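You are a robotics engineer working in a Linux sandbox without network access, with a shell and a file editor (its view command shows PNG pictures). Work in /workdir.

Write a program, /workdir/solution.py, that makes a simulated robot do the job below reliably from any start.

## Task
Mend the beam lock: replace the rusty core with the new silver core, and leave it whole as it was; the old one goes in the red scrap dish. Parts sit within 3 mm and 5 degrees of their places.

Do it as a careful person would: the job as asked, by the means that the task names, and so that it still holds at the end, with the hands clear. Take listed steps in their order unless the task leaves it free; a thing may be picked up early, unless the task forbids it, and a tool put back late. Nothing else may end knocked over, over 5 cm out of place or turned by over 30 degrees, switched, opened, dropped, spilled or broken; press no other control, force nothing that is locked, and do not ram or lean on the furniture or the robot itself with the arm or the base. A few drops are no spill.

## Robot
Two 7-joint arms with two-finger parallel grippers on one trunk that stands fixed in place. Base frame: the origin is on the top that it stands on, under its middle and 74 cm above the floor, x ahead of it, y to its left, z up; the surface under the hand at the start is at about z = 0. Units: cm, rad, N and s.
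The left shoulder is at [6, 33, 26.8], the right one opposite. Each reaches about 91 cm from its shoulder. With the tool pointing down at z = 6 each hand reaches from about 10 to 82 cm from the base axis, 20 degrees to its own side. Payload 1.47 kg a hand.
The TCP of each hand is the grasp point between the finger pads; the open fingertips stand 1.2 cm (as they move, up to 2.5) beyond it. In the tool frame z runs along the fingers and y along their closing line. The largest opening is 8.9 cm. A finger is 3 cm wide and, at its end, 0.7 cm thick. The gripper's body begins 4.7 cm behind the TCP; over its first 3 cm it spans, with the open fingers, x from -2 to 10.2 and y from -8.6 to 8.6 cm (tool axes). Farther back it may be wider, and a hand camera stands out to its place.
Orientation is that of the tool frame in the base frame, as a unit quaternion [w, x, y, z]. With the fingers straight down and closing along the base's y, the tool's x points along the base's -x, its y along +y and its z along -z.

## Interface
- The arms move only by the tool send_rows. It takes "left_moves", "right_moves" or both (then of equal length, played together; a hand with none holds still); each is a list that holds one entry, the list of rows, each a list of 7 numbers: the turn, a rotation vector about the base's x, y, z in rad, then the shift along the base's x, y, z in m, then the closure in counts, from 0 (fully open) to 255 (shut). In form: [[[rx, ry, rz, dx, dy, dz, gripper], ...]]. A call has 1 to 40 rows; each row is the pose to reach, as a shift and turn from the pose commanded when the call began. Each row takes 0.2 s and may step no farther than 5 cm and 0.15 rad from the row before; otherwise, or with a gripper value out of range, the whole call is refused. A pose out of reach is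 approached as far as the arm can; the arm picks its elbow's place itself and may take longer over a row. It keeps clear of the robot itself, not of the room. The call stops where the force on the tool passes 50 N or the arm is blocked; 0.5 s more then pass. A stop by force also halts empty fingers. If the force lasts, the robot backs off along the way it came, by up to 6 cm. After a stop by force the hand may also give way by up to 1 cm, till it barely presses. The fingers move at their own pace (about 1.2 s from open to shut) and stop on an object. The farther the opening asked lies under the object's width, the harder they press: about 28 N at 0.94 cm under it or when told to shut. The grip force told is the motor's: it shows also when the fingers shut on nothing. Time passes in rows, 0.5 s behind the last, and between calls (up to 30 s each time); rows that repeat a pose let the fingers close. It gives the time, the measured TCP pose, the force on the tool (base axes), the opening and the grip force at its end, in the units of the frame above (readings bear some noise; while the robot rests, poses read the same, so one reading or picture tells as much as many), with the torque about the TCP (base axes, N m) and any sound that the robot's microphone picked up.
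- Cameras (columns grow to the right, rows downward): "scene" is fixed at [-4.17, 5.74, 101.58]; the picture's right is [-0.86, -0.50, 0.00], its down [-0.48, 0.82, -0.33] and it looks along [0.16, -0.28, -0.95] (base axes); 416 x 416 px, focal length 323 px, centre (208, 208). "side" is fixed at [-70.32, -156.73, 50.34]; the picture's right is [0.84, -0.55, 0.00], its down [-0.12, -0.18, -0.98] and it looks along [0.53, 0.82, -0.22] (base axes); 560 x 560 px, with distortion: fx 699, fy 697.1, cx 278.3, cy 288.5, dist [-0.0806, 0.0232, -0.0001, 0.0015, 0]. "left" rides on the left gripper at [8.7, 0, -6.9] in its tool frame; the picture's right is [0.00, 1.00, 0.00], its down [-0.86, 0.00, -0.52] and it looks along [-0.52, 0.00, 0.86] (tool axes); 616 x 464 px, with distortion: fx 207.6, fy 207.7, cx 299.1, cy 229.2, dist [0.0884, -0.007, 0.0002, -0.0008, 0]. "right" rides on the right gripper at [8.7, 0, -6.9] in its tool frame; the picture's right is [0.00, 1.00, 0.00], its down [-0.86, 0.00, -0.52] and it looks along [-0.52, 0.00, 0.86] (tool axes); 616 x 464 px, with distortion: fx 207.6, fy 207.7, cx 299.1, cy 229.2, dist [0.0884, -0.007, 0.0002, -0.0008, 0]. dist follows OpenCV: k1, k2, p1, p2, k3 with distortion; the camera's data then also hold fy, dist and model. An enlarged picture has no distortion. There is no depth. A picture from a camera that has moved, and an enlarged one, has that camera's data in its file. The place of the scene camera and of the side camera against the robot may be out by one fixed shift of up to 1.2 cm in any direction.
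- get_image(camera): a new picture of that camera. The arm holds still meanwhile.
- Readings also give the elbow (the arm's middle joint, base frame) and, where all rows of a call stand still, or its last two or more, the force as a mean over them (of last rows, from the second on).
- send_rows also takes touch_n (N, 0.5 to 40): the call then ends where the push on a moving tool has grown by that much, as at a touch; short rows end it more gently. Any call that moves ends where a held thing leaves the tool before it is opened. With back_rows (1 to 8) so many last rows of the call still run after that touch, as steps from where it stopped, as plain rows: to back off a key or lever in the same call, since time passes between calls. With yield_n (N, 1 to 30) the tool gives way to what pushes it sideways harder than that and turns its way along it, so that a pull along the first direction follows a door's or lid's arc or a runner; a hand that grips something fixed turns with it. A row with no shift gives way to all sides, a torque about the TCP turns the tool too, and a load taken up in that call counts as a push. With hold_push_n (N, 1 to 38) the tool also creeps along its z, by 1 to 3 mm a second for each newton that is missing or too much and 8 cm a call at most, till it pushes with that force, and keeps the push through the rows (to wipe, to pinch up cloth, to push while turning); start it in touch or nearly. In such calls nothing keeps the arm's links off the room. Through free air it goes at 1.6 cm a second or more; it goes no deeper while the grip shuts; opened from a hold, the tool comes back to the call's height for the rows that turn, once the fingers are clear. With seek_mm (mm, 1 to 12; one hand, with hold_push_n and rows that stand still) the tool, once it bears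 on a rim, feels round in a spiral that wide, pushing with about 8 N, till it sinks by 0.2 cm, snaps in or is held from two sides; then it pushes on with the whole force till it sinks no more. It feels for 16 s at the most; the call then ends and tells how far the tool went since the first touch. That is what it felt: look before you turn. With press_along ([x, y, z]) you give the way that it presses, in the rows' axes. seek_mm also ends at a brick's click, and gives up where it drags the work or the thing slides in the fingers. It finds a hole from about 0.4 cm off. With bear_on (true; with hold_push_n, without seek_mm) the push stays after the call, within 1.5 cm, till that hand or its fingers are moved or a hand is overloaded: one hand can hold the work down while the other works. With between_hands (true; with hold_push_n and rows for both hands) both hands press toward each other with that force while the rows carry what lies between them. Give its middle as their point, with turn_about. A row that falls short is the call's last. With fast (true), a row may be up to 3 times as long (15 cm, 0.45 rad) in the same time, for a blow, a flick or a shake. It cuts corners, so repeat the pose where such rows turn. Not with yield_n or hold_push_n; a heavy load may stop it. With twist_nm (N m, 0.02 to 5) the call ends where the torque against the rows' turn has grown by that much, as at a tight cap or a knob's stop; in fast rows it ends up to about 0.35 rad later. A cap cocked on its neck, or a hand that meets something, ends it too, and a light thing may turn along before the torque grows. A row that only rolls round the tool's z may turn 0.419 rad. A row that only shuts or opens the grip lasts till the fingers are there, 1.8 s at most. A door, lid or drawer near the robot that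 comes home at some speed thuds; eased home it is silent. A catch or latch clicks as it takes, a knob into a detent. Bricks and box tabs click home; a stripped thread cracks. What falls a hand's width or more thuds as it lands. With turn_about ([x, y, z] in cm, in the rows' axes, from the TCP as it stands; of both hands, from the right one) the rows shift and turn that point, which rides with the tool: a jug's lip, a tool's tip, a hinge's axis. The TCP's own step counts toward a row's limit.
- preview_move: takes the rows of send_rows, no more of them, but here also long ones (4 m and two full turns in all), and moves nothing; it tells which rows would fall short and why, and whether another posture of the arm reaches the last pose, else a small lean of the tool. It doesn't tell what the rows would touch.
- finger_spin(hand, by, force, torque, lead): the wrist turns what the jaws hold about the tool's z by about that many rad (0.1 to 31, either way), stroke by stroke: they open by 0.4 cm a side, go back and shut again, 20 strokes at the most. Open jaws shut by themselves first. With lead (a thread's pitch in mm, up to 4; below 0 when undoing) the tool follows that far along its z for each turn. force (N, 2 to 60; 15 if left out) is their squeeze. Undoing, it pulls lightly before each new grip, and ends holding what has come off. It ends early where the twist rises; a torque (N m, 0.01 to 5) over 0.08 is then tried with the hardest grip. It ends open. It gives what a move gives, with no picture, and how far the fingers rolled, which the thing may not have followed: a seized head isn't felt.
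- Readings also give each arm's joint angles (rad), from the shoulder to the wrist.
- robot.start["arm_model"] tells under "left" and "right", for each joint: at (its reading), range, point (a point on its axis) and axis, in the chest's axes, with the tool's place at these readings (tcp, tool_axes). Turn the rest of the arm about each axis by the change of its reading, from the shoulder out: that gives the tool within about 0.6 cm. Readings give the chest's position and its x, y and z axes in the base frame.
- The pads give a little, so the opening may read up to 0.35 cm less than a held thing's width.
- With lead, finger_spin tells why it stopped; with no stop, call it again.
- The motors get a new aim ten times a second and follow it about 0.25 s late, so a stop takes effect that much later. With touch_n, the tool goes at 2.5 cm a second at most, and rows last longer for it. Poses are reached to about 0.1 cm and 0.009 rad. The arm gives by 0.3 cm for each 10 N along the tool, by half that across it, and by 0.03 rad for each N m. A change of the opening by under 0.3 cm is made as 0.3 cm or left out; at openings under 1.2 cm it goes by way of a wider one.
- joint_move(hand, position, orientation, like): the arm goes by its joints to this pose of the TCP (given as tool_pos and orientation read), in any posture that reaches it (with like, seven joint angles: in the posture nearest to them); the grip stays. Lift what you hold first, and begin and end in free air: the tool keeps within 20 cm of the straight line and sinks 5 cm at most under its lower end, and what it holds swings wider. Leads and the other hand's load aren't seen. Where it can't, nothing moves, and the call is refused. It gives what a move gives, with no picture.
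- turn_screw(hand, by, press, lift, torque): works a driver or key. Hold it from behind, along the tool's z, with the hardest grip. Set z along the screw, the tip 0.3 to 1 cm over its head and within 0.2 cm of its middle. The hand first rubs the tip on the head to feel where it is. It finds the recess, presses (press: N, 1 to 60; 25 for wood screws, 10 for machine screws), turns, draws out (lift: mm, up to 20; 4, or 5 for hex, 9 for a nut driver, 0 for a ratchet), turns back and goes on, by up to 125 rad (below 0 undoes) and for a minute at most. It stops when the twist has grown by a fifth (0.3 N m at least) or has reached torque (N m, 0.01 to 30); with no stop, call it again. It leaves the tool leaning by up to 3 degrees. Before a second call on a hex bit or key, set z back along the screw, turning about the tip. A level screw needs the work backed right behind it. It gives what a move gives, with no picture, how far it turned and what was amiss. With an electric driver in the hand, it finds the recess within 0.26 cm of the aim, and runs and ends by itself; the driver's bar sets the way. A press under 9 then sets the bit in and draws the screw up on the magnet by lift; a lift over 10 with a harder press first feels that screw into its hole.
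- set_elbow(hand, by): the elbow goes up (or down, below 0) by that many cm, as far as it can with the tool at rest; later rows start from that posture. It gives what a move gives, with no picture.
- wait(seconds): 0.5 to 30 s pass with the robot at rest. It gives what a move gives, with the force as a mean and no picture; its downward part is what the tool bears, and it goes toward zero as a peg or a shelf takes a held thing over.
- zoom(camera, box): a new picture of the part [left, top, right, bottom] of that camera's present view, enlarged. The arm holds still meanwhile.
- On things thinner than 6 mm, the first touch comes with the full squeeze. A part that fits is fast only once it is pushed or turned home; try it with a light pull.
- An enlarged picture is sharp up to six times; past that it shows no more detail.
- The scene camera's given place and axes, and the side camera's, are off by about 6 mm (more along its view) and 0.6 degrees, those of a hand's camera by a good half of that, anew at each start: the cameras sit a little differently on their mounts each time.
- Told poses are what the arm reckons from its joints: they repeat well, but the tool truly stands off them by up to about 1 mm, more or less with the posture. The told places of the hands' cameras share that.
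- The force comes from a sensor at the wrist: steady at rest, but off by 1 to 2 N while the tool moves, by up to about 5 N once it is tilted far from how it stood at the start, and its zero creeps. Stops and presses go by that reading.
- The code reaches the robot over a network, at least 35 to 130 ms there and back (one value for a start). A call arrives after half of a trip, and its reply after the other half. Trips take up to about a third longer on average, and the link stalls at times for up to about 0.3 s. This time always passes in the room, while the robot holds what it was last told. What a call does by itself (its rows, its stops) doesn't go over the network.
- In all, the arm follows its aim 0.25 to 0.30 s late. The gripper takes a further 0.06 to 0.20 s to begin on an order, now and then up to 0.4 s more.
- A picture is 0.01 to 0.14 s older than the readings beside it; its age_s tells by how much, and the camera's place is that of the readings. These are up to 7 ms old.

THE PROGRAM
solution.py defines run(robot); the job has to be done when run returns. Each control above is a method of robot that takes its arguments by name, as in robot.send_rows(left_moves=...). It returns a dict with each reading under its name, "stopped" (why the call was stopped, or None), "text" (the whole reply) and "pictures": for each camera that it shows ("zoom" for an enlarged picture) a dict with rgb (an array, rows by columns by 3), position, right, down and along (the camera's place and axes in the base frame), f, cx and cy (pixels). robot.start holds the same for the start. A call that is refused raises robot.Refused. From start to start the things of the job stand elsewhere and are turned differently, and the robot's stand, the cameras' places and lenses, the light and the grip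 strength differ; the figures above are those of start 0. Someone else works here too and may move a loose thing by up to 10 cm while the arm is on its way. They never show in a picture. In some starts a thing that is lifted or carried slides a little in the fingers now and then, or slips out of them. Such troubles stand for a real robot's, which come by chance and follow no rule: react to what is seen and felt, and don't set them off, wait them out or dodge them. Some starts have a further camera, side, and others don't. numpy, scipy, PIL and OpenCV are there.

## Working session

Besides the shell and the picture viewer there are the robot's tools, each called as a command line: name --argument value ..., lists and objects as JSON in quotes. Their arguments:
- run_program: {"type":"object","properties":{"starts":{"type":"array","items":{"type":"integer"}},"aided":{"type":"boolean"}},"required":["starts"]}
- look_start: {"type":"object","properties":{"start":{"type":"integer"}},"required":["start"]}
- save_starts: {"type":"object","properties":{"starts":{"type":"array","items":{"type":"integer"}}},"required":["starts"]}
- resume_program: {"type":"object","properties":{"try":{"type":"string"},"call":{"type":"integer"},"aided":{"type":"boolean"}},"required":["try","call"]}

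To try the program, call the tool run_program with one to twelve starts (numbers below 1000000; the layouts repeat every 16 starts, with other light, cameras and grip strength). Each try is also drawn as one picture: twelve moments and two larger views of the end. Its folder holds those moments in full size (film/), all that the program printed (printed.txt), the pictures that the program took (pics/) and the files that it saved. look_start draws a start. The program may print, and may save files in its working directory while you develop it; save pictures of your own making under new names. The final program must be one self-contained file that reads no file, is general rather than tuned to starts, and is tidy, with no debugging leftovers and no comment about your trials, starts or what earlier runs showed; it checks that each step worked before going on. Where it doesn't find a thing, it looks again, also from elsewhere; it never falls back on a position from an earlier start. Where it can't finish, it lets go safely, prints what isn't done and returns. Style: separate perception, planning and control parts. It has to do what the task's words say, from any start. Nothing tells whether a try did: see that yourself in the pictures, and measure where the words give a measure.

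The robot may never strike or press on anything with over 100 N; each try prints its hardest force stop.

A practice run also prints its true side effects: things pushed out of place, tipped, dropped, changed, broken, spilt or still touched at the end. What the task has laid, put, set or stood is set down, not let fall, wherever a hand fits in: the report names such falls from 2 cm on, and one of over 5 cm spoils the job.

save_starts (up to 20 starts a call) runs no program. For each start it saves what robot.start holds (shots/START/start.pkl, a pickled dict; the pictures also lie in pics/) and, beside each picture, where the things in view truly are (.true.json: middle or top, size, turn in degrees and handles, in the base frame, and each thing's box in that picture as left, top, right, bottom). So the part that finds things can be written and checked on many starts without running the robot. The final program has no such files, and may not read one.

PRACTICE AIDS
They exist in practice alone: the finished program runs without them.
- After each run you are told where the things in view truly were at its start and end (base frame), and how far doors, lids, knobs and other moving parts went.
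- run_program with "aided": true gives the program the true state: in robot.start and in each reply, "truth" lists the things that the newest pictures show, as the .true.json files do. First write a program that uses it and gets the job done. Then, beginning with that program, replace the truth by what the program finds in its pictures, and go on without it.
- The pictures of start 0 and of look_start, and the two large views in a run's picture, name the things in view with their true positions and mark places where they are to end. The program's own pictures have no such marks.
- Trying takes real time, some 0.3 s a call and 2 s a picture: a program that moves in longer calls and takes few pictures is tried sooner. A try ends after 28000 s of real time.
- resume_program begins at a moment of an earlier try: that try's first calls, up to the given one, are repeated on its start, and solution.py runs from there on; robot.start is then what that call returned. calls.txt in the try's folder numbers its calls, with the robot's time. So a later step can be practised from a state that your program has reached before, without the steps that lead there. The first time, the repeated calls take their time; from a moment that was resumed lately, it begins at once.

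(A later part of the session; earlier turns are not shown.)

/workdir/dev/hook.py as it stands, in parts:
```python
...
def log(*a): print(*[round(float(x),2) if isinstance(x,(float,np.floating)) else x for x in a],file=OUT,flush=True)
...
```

run_program --starts '[2]' --aided true

```text
start 2: the program crashed; ended at 508 s after 424 calls; force stops 0; side effects: none; picture: runs/021_start2/film.png
truly, at the start (base frame, cm): carrier beam middle [21.2, -21.8, 4.2], turned -89.0 degrees; new silver core middle [19.9, 16.1, 0.8], turned 22.0 degrees; retaining plate middle [21.2, -21.8, 8.1], turned -89.0 degrees; ring pin middle [24.0, -21.8, 8.5], turned -89.0 degrees; blue key middle [21.2, -21.8, 8.8], turned -89.0 degrees; rusty core middle [21.2, -21.8, 6.9], turned -89.0 degrees; scrap dish top [18.3, -55.3, 0.4], turned -96.0 degrees; beam lock leaflet middle [44.5, -24.3, 13.3], turned -94.0 degrees; core stand middle [18.6, 7.4, 1.2], turned -81.0 degrees; red scrap dish middle [18.3, -55.3, 1.5], turned -96.0 degrees
truly, at the end (base frame, cm): carrier beam middle [21.2, -21.8, 4.2], turned -89.0 degrees; new silver core middle [21.2, -21.8, 6.9], turned 91.0 degrees; retaining plate middle [31.0, -22.9, 0.4], turned 149.0 degrees; ring pin middle [22.0, 5.1, 3.2], turned -81.0 degrees; blue key middle [17.0, 3.2, 3.5], turned -81.0 degrees; rusty core middle [18.4, -55.4, 2.0], turned -6.0 degrees; scrap dish top [18.3, -55.3, 0.4], turned -96.0 degrees; beam lock leaflet middle [45.0, -24.4, 13.3], turned -94.0 degrees; core stand middle [18.7, 7.1, 1.2], turned -82.0 degrees; red scrap dish middle [18.3, -55.3, 1.5], turned -96.0 degrees
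  TROUBLE the plate left the fingers
  TROUBLE no hand reaches the plate
  TROUBLE no hand reaches the plate
  TROUBLE no hand reaches the plate
  TROUBLE no hand reaches the plate
  TROUBLE no hand reaches the plate
  TROUBLE no hand reaches the plate
  TROUBLE no hand reaches the plate
 cpu 45
Traceback (most recent call last):
  File "solution.py", line 1768, in run
    try: _run(Spy(robot))
         ~~~~^^^^^^^^^^^^
  File "solution.py", line 1729, in run
    job.attempt(step)
    ~~~~~~~~~~~^^^^^^
  File "solution.py", line 1401, in attempt
    return step()
  File "solution.py", line 1392, in <lambda>
    ("fit the plate", lambda: self.fit(scene.plate)),
                              ~~~~~~~~^^^^^^^^^^^^^
  File "solution.py", line 1514, in fit
    hand = self.fetch(part, [socket.base.pose @ seat for seat in socket.seats], True)
  File "solution.py", line 1529, in fetch
    self.take(part, targets)
    ~~~~~~~~~^^^^^^^^^^^^^^^
  File "solution.py", line 1539, in take
    side, grip = self.planner.best_grip(part, opening, targets)
                 ~~~~~~~~~~~~~~~~~~~~~~^^^^^^^^^^^^^^^^^^^^^^^^
  File "solution.py", line 1054, in best_grip
    raise Failure(f"no hand reaches the {part.name}")
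<run_path>.Failure: no hand reaches the plate
```

```bash
cd /workdir; cat > dev/lg.sh <<'EOF'
# lg.sh start [pattern to drop]
d=$(ls -d /workdir/runs/*_start$1 | tail -1); grep -v "${2:-XXXX}" $d/log.txt | cut -c1-170
EOF
sh dev/lg.sh 2
```

```text
find the lock, the stand, the dish and the new core
  calibrated right 0.87 [ 0.26  0.11 -0.15]
   [1] discover 0.81 r beam lock 0.69 err [ 0.04 -0.07] yaw -0.4 tilt 0.0/0
   [1] discover 0.81 r beam lock 0.6 err [ 0.04 -0.07] yaw 179.6 tilt 0.0/0
   [1] discover 0.76 r beam lock 0.7 err [ 0.04 -0.07] yaw -0.4 tilt 0.0/0
   [1] discover 0.76 r beam lock 0.6 err [ 0.04 -0.07] yaw 179.6 tilt 0.0/0
   [1] discover 0.63 r beam lock 0.6 err [ 0.04 -0.07] yaw 179.6 tilt 0.0/0
   [1] discover 0.63 r beam lock 0.69 err [ 0.04 -0.07] yaw -0.4 tilt 0.0/0
   [3] discover 0.95 r leaflet 0.77 err [ 0.11 -0.02] yaw -0.4 tilt 0.0/0
   [5] discover 0.89 r stand 0.86 err [ 0. -0.] yaw -0.5 tilt 0.0/0
   [5] discover 0.60 r stand 0.86 err [-0. -0.] yaw -0.5 tilt 0.0/0
   [5] discover 0.58 r stand 0.86 err [ 0. -0.] yaw -0.5 tilt 0.0/0
  calibrated left 0.86 [ 0.14  0.21 -0.26]
   [9] discover 0.98 r scrap dish 0.9 err [-0.1 -0. ] yaw -0.4 tilt 0.0/0
   [9] discover 0.67 r scrap dish 0.44 err [-0.35  0.19] yaw -174.5 tilt 0.0/0
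   [9] discover 0.66 r scrap dish 0.43 err [-0.36  0.26] yaw -6.6 tilt 0.0/0
   [11] discover 0.70 l new core 0.7 err [0.01 0.05 0.09] yaw 1.8 tilt 81.4/81
   [11] discover 0.69 l new core 0.43 err [ 0.24 -1.24  0.8 ] yaw 20.9 tilt 0.2/81
take the key out
   [12] locate l beam lock 0.67 err [ 0.03 -0.01] yaw -0.4 tilt 0.0/0
  pulled key left [ 0.   0.2 -1.2] 
   refused it found no way there; nothing moved [ 0.57  0.46  0.73  2.03  1.4  -0.1   1.8 ] [-0.1   0.51  1.45  2.23  1.97 -0.7   1.33]
   refused it found no way there; nothing moved [ 0.57  0.46  0.73  2.03  1.4  -0.1   1.8 ] [ 0.22  0.54  1.38  2.14  2.1  -0.91  0.97]
   refused it found no way there; nothing moved [ 0.57  0.46  0.73  2.03  1.4  -0.1   1.8 ] [ 0.13  0.54  1.41  2.2   2.01 -0.88  1.09]
   refused it found no way there; nothing moved [ 0.57  0.46  0.73  2.03  1.4  -0.1   1.8 ] [-0.1   0.55  1.5   2.25  2.17 -0.93  0.85]
   no way [-0.01  0.66  1.59  2.29  2.35 -1.03  0.64]
   refused it found no way there; nothing moved [ 0.57  0.46  0.73  2.03  1.4  -0.1   1.8 ] [ 0.83  0.41  0.49  2.08  0.94 -0.41  1.42]
   refused it found no way there; nothing moved [ 1.37  0.55 -0.34  1.97 -0.48 -0.38  0.19] [ 1.79  0.51 -1.03  2.15 -1.4  -0.69 -0.62]
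   refused it found no way there; nothing moved [ 1.37  0.55 -0.34  1.97 -0.48 -0.38  0.19] [ 1.76  0.63 -0.98  2.12 -1.31 -0.63 -0.53]
   refused it found no way there; nothing moved [ 1.37  0.55 -0.34  1.97 -0.48 -0.38  0.19] [ 1.75  0.57 -0.88  2.02 -1.15 -0.67 -0.31]
   no way [ 2.43  0.76 -1.63  2.31 -2.26 -1.1  -1.16]
   [13] locate l stand 0.86 err [-0.04  0.04] yaw -0.4 tilt 0.0/0
   [14] hold l key 0.73 err [-0.02  0.09 -0.06] yaw 0.6 tilt 2.1/1
   touch [ 0.3 -0.3  0.5] 0.82
   press [-0.6  2.   6.5] 0.82 
  insert key [0. 0. 0.] 0.02 
   [15] locate l stand 0.86 err [-0.04  0.05] yaw -0.4 tilt 0.0/0
   [16] seat l key 0.56 err [-0.03  0.1  -0.05] yaw -1.4 tilt 5.1/6
take the ring pin out
   [17] locate l beam lock 0.72 err [ 0.03 -0.04] yaw -0.4 tilt 0.0/0
  pulled ring pin left [ 0.4 -1.  -3.1] 
   refused it found no way there; nothing moved [0.92 0.46 0.41 1.85 1.16 0.24 1.75] [ 0.46  0.49  0.93  1.99  1.76 -0.3   1.15]
   refused it found no way there; nothing moved [0.92 0.46 0.41 1.85 1.16 0.24 1.75] [ 0.47  0.51  0.9   1.98  1.73 -0.34  1.15]
   refused it found no way there; nothing moved [0.92 0.46 0.41 1.85 1.16 0.24 1.75] [ 0.43  0.5   0.89  2.01  1.72 -0.3   1.16]
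   refused it found no way there; nothing moved [0.92 0.46 0.41 1.85 1.16 0.24 1.75] [ 0.48  0.53  0.9   1.97  1.7  -0.35  1.13]
   no way [-0.09  0.62  1.49  2.24  2.38 -1.    0.44]
   [18] locate l stand 0.83 err [-0.06  0.04] yaw -0.4 tilt 0.0/0
   [19] hold l ring pin 0.82 err [-0.   -0.24 -0.21] yaw -0.4 tilt 7.1/0
   touch [ 0.1 -0.3  0.2] 2.01
   press [-0.7  1.3  5.4] 2.0 
  insert ring pin [0. 0. 0.] 1.21 
   [20] hold l ring pin 0.7 err [ 0.04 -0.22  0.04] yaw -0.7 tilt 3.7/7
   touch [0.2 0.6 0.9] 2.2
   press [0.  1.  5.3] 2.19 
  insert ring pin [0. 0. 0.] 1.4 
   touch [0.3 0.3 0.7] 2.19
   press [-0.4  1.7  6.2] 2.19 
  insert ring pin [0.17 0.   0.  ] 1.39 
   touch [0.  0.1 0.4] 2.17
   press [-0.4  1.3  7.3] 2.17 
  insert ring pin [0.09 0.15 0.  ] 1.37 
   touch [-0.9  0.4  1. ] 2.18
   press [-1.4  1.8  5.5] 2.18 
  insert ring pin [-0.08  0.15  0.  ] 1.38 
   touch [0.4 0.2 1. ] 2.17
   press [-0.2  1.4  6.4] 2.17 
  insert ring pin [-0.17  0.    0.  ] 1.37 
   touch [-0.2  0.5  0.7] 2.17
   press [-0.4  0.1  5.7] 2.17 
  insert ring pin [-0.09 -0.15  0.  ] 1.37 
   touch [-0.6  0.4  0.9] 2.18
   press [-1.2  1.7  5.8] 2.18 
  insert ring pin [ 0.09 -0.15  0.  ] 1.38 
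   touch [ 0.4 -0.1  0.3] 2.19
   press [0.1 1.6 5.4] 2.18 
  insert ring pin [0.33 0.   0.  ] 1.37 
   touch [-0.2  0.   0.9] 2.18
   press [0.1 0.3 6.3] 2.18 
  insert ring pin [0.29 0.16 0.  ] 1.38 
   touch [-0.1  0.6  0.4] 2.16
   press [-0.9  1.9  5.5] 2.16 
  insert ring pin [0.17 0.29 0.  ] 1.36 
   touch [0.5 0.9 0.5] 0.78
   press [-0.6  2.2  5.9] 0.77 
  insert ring pin [0.   0.33 0.  ] -0.02 
   [21] locate l stand 0.81 err [-0.04  0.08] yaw -0.2 tilt 0.0/0
   [22] seat l ring pin 0.47 err [ 0.22 -0.55 -0.05] yaw -1.3 tilt 11.0/11
take the plate off
   [23] locate l beam lock 0.77 err [ 0.   -0.04] yaw -0.4 tilt 0.0/0
  pulled plate left [ 0.3 -1.  -1.5] pop
   refused it found no way there; nothing moved [0.95 0.12 0.2  2.02 0.72 0.28 1.22] [ 0.52 -0.15  0.45  2.31  1.46 -0.46  1.1 ]
   refused it found no way there; nothing moved [0.95 0.12 0.2  2.02 0.72 0.28 1.22] [ 0.78  0.11  0.41  2.09  1.3  -0.19  1.33]
   refused it found no way there; nothing moved [0.95 0.12 0.2  2.02 0.72 0.28 1.22] [ 0.57  0.    0.35  2.15  1.27 -0.36  1.33]
   refused it found no way there; nothing moved [0.95 0.12 0.2  2.02 0.72 0.28 1.22] [ 0.6   0.07  0.45  2.    1.36 -0.14  1.22]
   no way [ 0.11  0.46  0.87  1.96  2.7  -0.92  1.2 ]
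   refused it found no way there; nothing moved [ 1.21  0.26 -0.22  2.06 -0.32 -0.14  0.88] [ 1.29  0.34 -0.45  2.02 -1.14 -0.4   0.73]
   refused it found no way there; nothing moved [ 1.21  0.26 -0.22  2.06 -0.32 -0.14  0.88] [ 1.31  0.34 -0.47  2.03 -1.09 -0.4   0.68]
   refused it found no way there; nothing moved [ 1.21  0.26 -0.22  2.06 -0.32 -0.14  0.88] [ 1.31  0.34 -0.47  2.03 -1.09 -0.4   0.68]
   refused it found no way there; nothing moved [ 1.21  0.26 -0.22  2.06 -0.32 -0.14  0.88] [ 1.31  0.34 -0.47  2.03 -1.09 -0.4   0.68]
   no way [ 1.51  0.5  -0.96  1.97 -2.64 -0.94  0.29]
   jm stopped (left hand): the held thing left the tool; the commanded pose is now the measured one [ 0.24  0.18 -0.12 -0.11  0.06  0.11  0.37]
  TROUBLE the plate left the fingers
   [25] discover 0.97 r plate 0.89 err [ 0.02 -0.03 -0.02] yaw -0.4 tilt 0.3/0
   [25] discover 0.97 r plate 0.73 err [ 0.02 -0.03 -0.02] yaw 179.6 tilt 0.3/0
   [25] discover 0.73 r plate 0.73 err [ 0.02 -0.03 -0.02] yaw 179.6 tilt 0.3/0
   [25] discover 0.73 r plate 0.89 err [ 0.02 -0.03 -0.02] yaw -0.4 tilt 0.3/0
   [25] discover 0.69 r plate 0.89 err [ 0.02 -0.03 -0.01] yaw -0.4 tilt 0.3/0
   [25] discover 0.69 r plate 0.73 err [ 0.02 -0.03 -0.02] yaw 179.6 tilt 0.3/0
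put the rusty core in the scrap dish
   [26] locate r beam lock 0.71 err [0.04 0.03] yaw -0.5 tilt 0.0/0
  pulled rusty core right [ 0.  -0.4 -0.3] pop
   [27] locate r scrap dish 0.93 err [ 0.1  -0.04] yaw -0.4 tilt 0.0/0
  set down rusty core [ 0.01 -0.04 -0.04]
   [29] discover 0.65 r rusty core 0.34 err [-0.13 -0.14 -0.88] yaw 0.1 tilt 80.8/0
   [29] discover 0.63 r rusty core 0.34 err [-0.13 -0.14 -0.89] yaw 0.2 tilt 81.1/0
   [29] discover 0.62 r rusty core 0.32 err [ 0.16 -0.82 -0.87] yaw -15.4 tilt 80.8/0
   [30] discover 0.96 r rusty core 0.73 err [-0.01  0.   -0.07] yaw 17.4 tilt 0.1/0
fit the new core
   [31] locate r new core 0.65 err [ 0.12 -0.05  0.18] yaw 1.7 tilt 80.5/81
  pick right [0.01 2.02 0.35] 1.2 True
   [32] offer l new core 0.6 err [ 0.04 -0.02  0.05] yaw -8.4 tilt 39.7/42
  both [-0.4  0.1  0.5] [0.2 0.2 0.2]
   [33] locate l beam lock 0.75 err [-0.04  0.04] yaw -0.3 tilt 0.0/0
   [34] hold l new core 0.66 err [0.16 0.09 0.16] yaw -0.9 tilt 2.7/2
   touch [0.4 0.1 0.3] 1.78
   press [0.2 0.4 5.5] 1.14 
  insert new core [0. 0. 0.] 0.37 
   touch [ 0.4 -2.7  0.1] 0.72
   press [0.1 1.5 5.6] 0.71 
   twist 0.09 0.11
   touch [ 0.4 -0.8  0.6] 0.72
   press [0.  1.8 5.7] 0.7 
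   twist -0.09 0.1
   touch [-0.6  0.2  0.6] 0.77
   press [-1.4  3.1  6.7] 0.77 
   twist 0.17 0.17
   touch [ 0.4 -0.4 -0.5] 0.58
   press [-0.4  1.2  5.5] 0.54 
   press [-0.5  3.6  9.8] 0.92 snap
   [35] locate l beam lock 0.7 err [-0.06  0.04] yaw -0.4 tilt 0.0/0
   [36] seat l new core 0.71 err [0.04 0.06 0.14] yaw -1.2 tilt 1.0/0
  seated 0.22 0.02 snap
fit the plate
  TROUBLE no hand reaches the plate
  TROUBLE no hand reaches the plate
  TROUBLE no hand reaches the plate
  TROUBLE no hand reaches the plate
  TROUBLE no hand reaches the plate
  TROUBLE no hand reaches the plate
  TROUBLE no hand reaches the plate
```

```bash
cd /workdir && ls && wc -l src/*.py dev/*.py && ls runs | tail -5
```

```text
dev
log.txt
pics
runs
shots
solution.py
src
start0
    87 src/a_head.py
   254 src/b1_shapes.py
    84 src/b2_models.py
   337 src/b3_scene.py
   382 src/c_plan.py
   217 src/d_control.py
   368 src/e_job.py
    35 dev/aid.py
    53 dev/aid2.py
   114 dev/base.py
    28 dev/cal1.py
    35 dev/cal2.py
    38 dev/cal3.py
    29 dev/carve.py
    23 dev/carve2.py
    23 dev/col.py
    29 dev/e1.py
    33 dev/e10.py
    17 dev/e11.py
    26 dev/e12.py
    35 dev/e13.py
    19 dev/e14.py
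    13 dev/e15.py
    65 dev/e16.py
    26 dev/e2.py
    16 dev/e3.py
    27 dev/e4.py
    53 dev/e5.py
    32 dev/e6.py
    26 dev/e7.py
    30 dev/e8.py
    27 dev/e9.py
    69 dev/edge.py
    14 dev/fix5.py
    42 dev/hook.py
    15 dev/kin0.py
    70 dev/lv.py
    19 dev/meet.py
    11 dev/mont.py
    21 dev/ov.py
    27 dev/pv.py
    28 dev/reach.py
    24 dev/rest.py
    21 dev/show.py
    16 dev/showlog.py
    21 dev/t1.py
    26 dev/t2.py
    21 dev/t3.py
    10 dev/t4.py
    43 dev/t5.py
     2 dev/t6.py
    13 dev/t7.py
    16 dev/tab.py
    22 dev/tune.py
    13 dev/util.py
    16 dev/wall.py
     9 dev/wall2.py
     8 dev/x.py
  3178 total
020_start172
020_start173
020_start174
020_start175
021_start2
```

```bash
cd /workdir && cat src/a_head.py src/b1_shapes.py
```

```text
"""Replaces the rusty core of the beam lock with the new silver one.

Parts: geometry, perception, planning, control, and the job that joins them.
Lengths are in cm, angles in rad unless a name says degrees, forces in N.
"""
import functools
import itertools
from dataclasses import dataclass

import cv2
import numpy as np
from scipy.spatial import ConvexHull
from scipy.spatial.distance import cdist
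from scipy.spatial.transform import Rotation

# =============================================================================
# Geometry
# =============================================================================

X, Y, UP = np.eye(3)
DOWN = np.diag([-1.0, 1.0, -1.0])       # the tool with its fingers straight down
SIDES = ("left", "right")
FULL_OPENING = 8.88


class Failure(Exception):
    """A step that could not be done."""


def other_side(side):
    return SIDES[1 - SIDES.index(side)]


def unit(v):
    return np.asarray(v, float) / np.linalg.norm(v, axis=-1, keepdims=True)


def spin(axis, angle):
    """Rotation matrices about one axis, for one angle or for many."""
    return Rotation.from_rotvec(np.multiply.outer(angle, axis)).as_matrix()


def rotvec(rot):
    return Rotation.from_matrix(rot).as_rotvec()


class Pose:
    """A frame: its origin and its axes (the columns of rot)."""

    def __init__(self, pos=(0, 0, 0), rot=np.eye(3)):
        self.pos, self.rot = np.array(pos, float), np.array(rot, float)

    @staticmethod
    def level(x, y, z, yaw):
        return Pose([x, y, z], spin(UP, yaw))

    @property
    def yaw(self):
        return np.arctan2(self.rot[1, 0], self.rot[0, 0])

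    def __call__(self, points):
        return np.asarray(points, float) @ self.rot.T + self.pos

    def __matmul__(self, other):
        return Pose(self(other.pos), self.rot @ other.rot)

    def inverse(self):
        return Pose(-self.pos @ self.rot, self.rot.T)

    def local(self, points):
        return (np.asarray(points, float) - self.pos) @ self.rot

    def shifted(self, by):
        return Pose(self.pos + by, self.rot)

    def turned(self, axis, angle):
        """This frame, turned about one of its own axes."""
        return Pose(self.pos, self.rot @ spin(axis, angle))

    def gap(self, other):
        """Distance and angle to another frame."""
        return np.linalg.norm(self.pos - other.pos), np.linalg.norm(rotvec(self.rot.T @ other.rot))


def fingertip(opening):
    """How far the fingertips stand beyond the TCP at an opening."""
    return np.sqrt(5.5 ** 2 - (opening / 2 - 0.8935) ** 2) - 2.969


# =============================================================================
# Perception: shapes and their edges in a picture
# =============================================================================

def circle(radius, z, x=0.0, y=0.0):
    angles = np.arange(24) * np.pi / 12
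    return np.c_[x + radius * np.cos(angles), y + radius * np.sin(angles), np.full(24, z)]


def oblong(half_x, half_y, corner, z, x=0.0, y=0.0):
    """A level rectangle with rounded corners."""
    quarter, step = np.divmod(np.arange(20), 5)
    angles = (quarter + step / 4) * np.pi / 2
    signs = np.array([[1, 1], [-1, 1], [-1, -1], [1, -1]])[quarter]
    flat = signs * [half_x - corner, half_y - corner] + corner * np.c_[np.cos(angles), np.sin(angles)]
    return np.c_[flat + [x, y], np.full(20, z)]


def prism(top, bottom):
    """The solid under a level contour, down to a height."""
    return np.vstack([top, top * [1, 1, 0] + bottom * UP])


def cuboid(xs, ys, zs):
    return np.array(list(itertools.product(xs, ys, zs)), float)


@dataclass
class Shape:
    """Points along the edges of convex solids and along marks on them, and the solids' faces."""
    points: np.ndarray
    tangents: np.ndarray
    normals: np.ndarray     # of the two faces that meet at each point
    sharp: np.ndarray       # whether the edge shows also where it is no outline
    hulls: list

    @staticmethod
    def of(solids=(), rims=(), lines=(), spacing=0.1):
        """Solids are given by their corners, rims as level contours, lines as (from, to, facing)."""
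        edges, hulls = [(a, b, facing, facing) for a, b, facing in lines], []
        for rim in rims:
            edges += [(a, b, UP, UP) for a, b in zip(rim, np.roll(rim, 1, 0))]
        for corners in solids:
            hull = ConvexHull(corners)
            hulls.append(np.unique(hull.equations.round(5), axis=0))
            for face, k in itertools.product(range(len(hull.simplices)), range(3)):
                one, two = hull.equations[face, :3], hull.equations[hull.neighbors[face, k], :3]
                if face < hull.neighbors[face, k] and one @ two < 0.9999:
                    edges.append((*corners[np.delete(hull.simplices[face], k)], one, two))
        a, b, one, two = np.array(edges, float).swapaxes(0, 1)
        lengths = np.linalg.norm(b - a, axis=1)
        along = np.arange(spacing / 2, lengths.sum(), spacing)
        edge = np.searchsorted(np.cumsum(lengths), along)
        tangents = unit(b[edge] - a[edge])
        cosine = (one * two).sum(1)[edge]
        return Shape(b[edge] - tangents * (np.cumsum(lengths)[edge] - along)[:, None], tangents,
                     np.stack([one, two], 1)[edge], (cosine < 0.8) | (cosine > 0.9999), hulls)

    def at(self, pose):
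        hulls = [np.c_[faces[:, :3] @ pose.rot.T, faces[:, 3] - faces[:, :3] @ (pose.pos @ pose.rot)]
                 for faces in self.hulls]
        return Shape(pose(self.points), self.tangents @ pose.rot.T, self.normals @ pose.rot.T, self.sharp, hulls)

    def __add__(self, other):
        return Shape(np.vstack([self.points, other.points]), np.vstack([self.tangents, other.tangents]),
                     np.vstack([self.normals, other.normals]), np.r_[self.sharp, other.sharp],
                     self.hulls + other.hulls)


def hidden(points, eye, hulls):
    """Which points lie in or behind some convex solids, seen from an eye."""
    covered = np.zeros(len(points), bool)
    for faces in hulls:
        inside = -(points @ faces[:, :3].T + faces[:, 3] + 0.02)
        outward = (eye - points) @ faces[:, :3].T + 1e-9
        enters = np.where(outward < 0, inside / outward, 0).max(1, initial=0)
        covered |= enters < np.where(outward > 0, inside / outward, 1).min(1, initial=1)
    return covered


def heading(across, count):
    """Which of so many directions, over half a turn, each edge is square to."""
    return np.round(np.arctan2(across[:, 1], across[:, 0]) * count / np.pi).astype(int) % count


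def balanced(evidence, across):
    """The mean evidence for some edges; the direction that is borne out worst counts for half."""
    weights = (across @ np.array([[1, 0.707, 0, -0.707], [0, 0.707, 1, 0.707]])) ** 8 + 1e-3
    return (evidence.mean(-1) + (evidence @ (weights / weights.sum(0)).astype(np.float32)).min(-1)) / 2


class View:
    """A picture without distortion, its camera's pose, and the solids that may block its sight."""

    EDGE = 0.015    # a step in the log of the brightness, per pixel, that makes a clear edge

    def __init__(self, picture, camera, blockers=()):
        self.rgb, self.camera, self.blockers = picture["rgb"], camera, list(blockers)
        self.focal, self.centre = picture["f"], np.array([picture["cx"], picture["cy"]])
        self.size = np.array(self.rgb.shape[1::-1])
        self.levels = np.log(cv2.GaussianBlur(self.rgb.astype(np.float32), (0, 0), 0.9) + 18)

    def project(self, points):
        seen = self.camera.local(points)
        return seen[..., :2] / np.maximum(seen[..., 2:], 0.1) * self.focal + self.centre

    def scale(self, point):
        """Pixels to the cm at a point."""
        return self.focal / max(self.camera.local(point)[2], 1)

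    def shows(self, points, blockers=None):
        pixels = self.project(points)
        inside = np.all((pixels > 3) & (pixels < self.size - 4), axis=1)
        inside[inside] = ~hidden(points[inside], self.camera.pos, self.blockers if blockers is None else blockers)
        return inside

    def around(self, layer, points, radius):
        """The mean of a layer of the picture within about a radius of each point."""
        column, row = np.clip(self.project(points).round().astype(int), 0, self.size - 1).T
        width = 1 + int(2 * radius * self.scale(points.mean(0)))
        return cv2.blur(layer.astype(np.float32), (width, width))[row, column]

    def edges(self, shape, most, cell=2, sliding=False):
        """Points of a shape's edges that the picture should show, and their directions in the picture.

        Of the points that run the same way through a cell of pixels, one is kept."""
        facing = (shape.normals * (self.camera.pos - shape.points)[:, None]).sum(2) > 0
        keep = np.flatnonzero((facing[:, 0] != facing[:, 1]) | (shape.sharp & facing[:, 0]))
        keep = keep[::1 + len(keep) // (4 * most)]
        if sliding:
            keep = keep[~hidden(shape.points[keep], self.camera.pos, shape.hulls)]
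        else:
            keep = keep[self.shows(shape.points[keep], shape.hulls + self.blockers)]
        points = shape.points[keep]
        pixels = self.project(points)
        across = unit((self.project(points + 1e-3 * shape.tangents[keep]) - pixels)[:, ::-1] * [1, -1] + 1e-12)
        keep = np.sort(np.unique(np.round(pixels / cell) @ [4, 1e5] + heading(across, 4), return_index=True)[1])
        keep = keep[np.linspace(0, len(keep) - 1, min(most, len(keep))).astype(int)]
        return points[keep], across[keep]

    def clearness(self):
        """For eight directions: how clear an edge runs through each pixel."""
        dx, dy = (cv2.Sobel(self.levels, cv2.CV_32F, 1 - k, k, scale=1 / 8) for k in (0, 1))
        slopes = np.array([np.sqrt(((dx * np.cos(angle) + dy * np.sin(angle)) ** 2).mean(2))
                           for angle in np.arange(8, dtype=np.float32) * np.pi / 8])
        square = np.maximum(slopes - 1.5 * np.roll(slopes, 4, 0), 0) ** 2
        return square / (square + self.EDGE ** 2)

    def edge_maps(self, shrink):
        """For eight directions: how clear an edge lies near each pixel of the shrunk picture."""
        maps = []
        for clear in self.clearness:
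            clear = cv2.dilate(clear, np.ones((1 + 2 * round(shrink / 2),) * 2))
            clear = cv2.resize(clear, None, fx=1 / shrink, fy=1 / shrink, interpolation=cv2.INTER_AREA)
            maps.append(np.pad((clear + cv2.dilate(clear, np.ones((3, 3)))) / 2, 1, constant_values=0.25))
        return np.array(maps)

    def nearest_edges(self, pixels, across, reach):
        """Looks square to each expected edge. Gives the offset of the likeliest one and its clearness."""
        offsets = np.arange(-np.ceil(2 * reach) - 2, np.ceil(2 * reach) + 3)
        samples = (pixels[:, None, None] + offsets[:, None, None] * across[:, None, None]
                   + np.arange(-2, 3)[:, None] * (across[:, ::-1] * [1, -1])[:, None, None])
        samples = samples.reshape(len(pixels), -1, 2).astype(np.float32)
        profile = cv2.remap(self.levels, samples, None, cv2.INTER_LINEAR, borderMode=cv2.BORDER_REPLICATE)
        profile = profile.reshape(len(pixels), len(offsets), 5, 3).mean(2)
        slope = np.linalg.norm(profile[:, 2:] - profile[:, :-2], axis=2) / (2 * 3 ** 0.5)
        before, middle, after = slope[:, :-2], slope[:, 1:-1], slope[:, 2:]
        peaks = offsets[2:-2] + 0.5 * (before - after) / np.minimum(before - 2 * middle + after, -1e-9)
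        clear = np.where((middle >= before) & (middle > after), middle ** 2 / (middle ** 2 + self.EDGE ** 2), 0)
        best = (clear * np.exp(-0.5 * (peaks / reach) ** 2)).argmax(1)
        rows = np.arange(len(pixels))
        return np.clip(peaks[rows, best], offsets[0], offsets[-1]), clear[rows, best]

    def support(self, shape):
        """The share of a shape's edges that the picture bears out."""
        points, across = self.edges(shape, 600)
        if len(points) < 8:
            return 0.0
        miss, clear = self.nearest_edges(self.project(points), across, 1.5)
        return balanced(clear * np.exp(-0.5 * (miss / 1.5) ** 2), across)


def nudged(pose, pivot, change):
    """A pose after a shift and a turn, both given in a pivot's frame."""
    return pivot @ Pose(change[:3], Rotation.from_rotvec(change[3:]).as_matrix()) @ pivot.inverse() @ pose


def search(view, shape, guesses, shifts, step, count):
    """Slides some guesses of a shape's pose by many shifts. Gives the best few poses that differ."""
    middle = guesses[0](shape.points.mean(0)) + shifts.mean(0)
    shrink = max(1.05, 0.5 * step * view.scale(middle))
    maps = view.edge_maps(shrink)
    _, height, width = maps.shape
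    # Shifts are taken in patches, within which the shape shows the same edges.
    patch = np.round((shifts - shifts.mean(0)) / (0.3 * np.linalg.norm(middle - view.camera.pos))) @ [1, 1e2, 1e4]
    found = []
    for guess, some in itertools.product(guesses, [shifts[patch == k] for k in np.unique(patch)]):
        points, across = view.edges(shape.at(guess.shifted(some.mean(0))), 150, 2 * shrink, np.ptp(shifts, axis=0).max() > 5)
        if len(points) < 12:
            continue
        x, y, z = (view.camera.local(points - some.mean(0)).T[:, None].astype(np.float32)
                   + (some @ view.camera.rot).T[:, :, None].astype(np.float32))
        zoom, (left, top) = np.float32(view.focal / shrink) / np.maximum(z, 0.1), (view.centre + 0.5) / shrink + 1
        column = np.clip(x * zoom + np.float32(left), 0, width - 1).astype(np.int32)
        row = np.clip(y * zoom + np.float32(top), 0, height - 1).astype(np.int32)
        scores = balanced(maps.ravel()[(heading(across, 8) * height + row) * width + column], across)
        found.append((scores.max(), guess.shifted(some[scores.argmax()])))
    best, probes = [], shape.points[::1 + len(shape.points) // 200]
    for score, pose in sorted(found, key=lambda entry: -entry[0]):
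        if len(best) < count and all(cdist(pose(probes), old(probes)).min(1).max() > 3 * step for old in best):
            best.append(pose)
            pose.score = score
    return best


def fit(sights, guess, pivot, doubts, reach, start=None):
    """Moves a pose until the edges of its shapes meet those in their views, given as (view, shape).

    Doubts tell how far the guess may be off along and about the pivot's axes; reach is how far the
    start may be off, in cm. Gives the pose and its support."""
    doubts = np.array(doubts, float)
    off = pivot.inverse() @ (start or guess) @ guess.inverse() @ pivot
    change = np.r_[off.pos, rotvec(off.rot)]
    for share in (1, 0.7, 0.5, 0.35, 0.25, 0.15, 0.1, 0):
        pose, rows, misses, weights = nudged(guess, pivot, change), [], [], []
        for view, shape in sights:
            points, across = view.edges(shape.at(pose), 400)
            if len(points) < 8:
                continue
            pixels = view.project(points)
            width = max(share * reach * view.scale(points.mean(0)), 1.3)
            miss, clear = view.nearest_edges(pixels, across, width)
            moved = [view.project(nudged(guess, pivot, change + 1e-4 * axis)(pose.local(points))) for axis in np.eye(6)]
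            rows.append(((np.array(moved) - pixels) * across).sum(2).T * doubts / 1e-4 / (0.5 * width))
            misses.append(miss / (0.5 * width))
            weights.append(clear * min(1, 50 / len(points)))
        if not rows:
            return guess, 0.0
        rows, misses, weights, stride = np.vstack(rows), np.concatenate(misses), np.concatenate(weights), np.zeros(6)
        for _ in range(4):
            trusted = rows.T * weights / (1 + (misses - rows @ stride) ** 2 / 2)
            stride = np.linalg.solve(trusted @ rows + np.eye(6), trusted @ misses - change / (doubts + 1e-9))
        change = change + stride * doubts
    pose = nudged(guess, pivot, change)
    return pose, np.mean([view.support(shape.at(pose)) for view, shape in sights])


def grid(reach, step, axes=(X, Y)):
    """Shifts along two axes, out to a reach."""
    line = step * np.arange(-np.ceil(reach / step), np.ceil(reach / step) + 1)
    return np.array(list(itertools.product(line, line))) @ np.array(axes)
```

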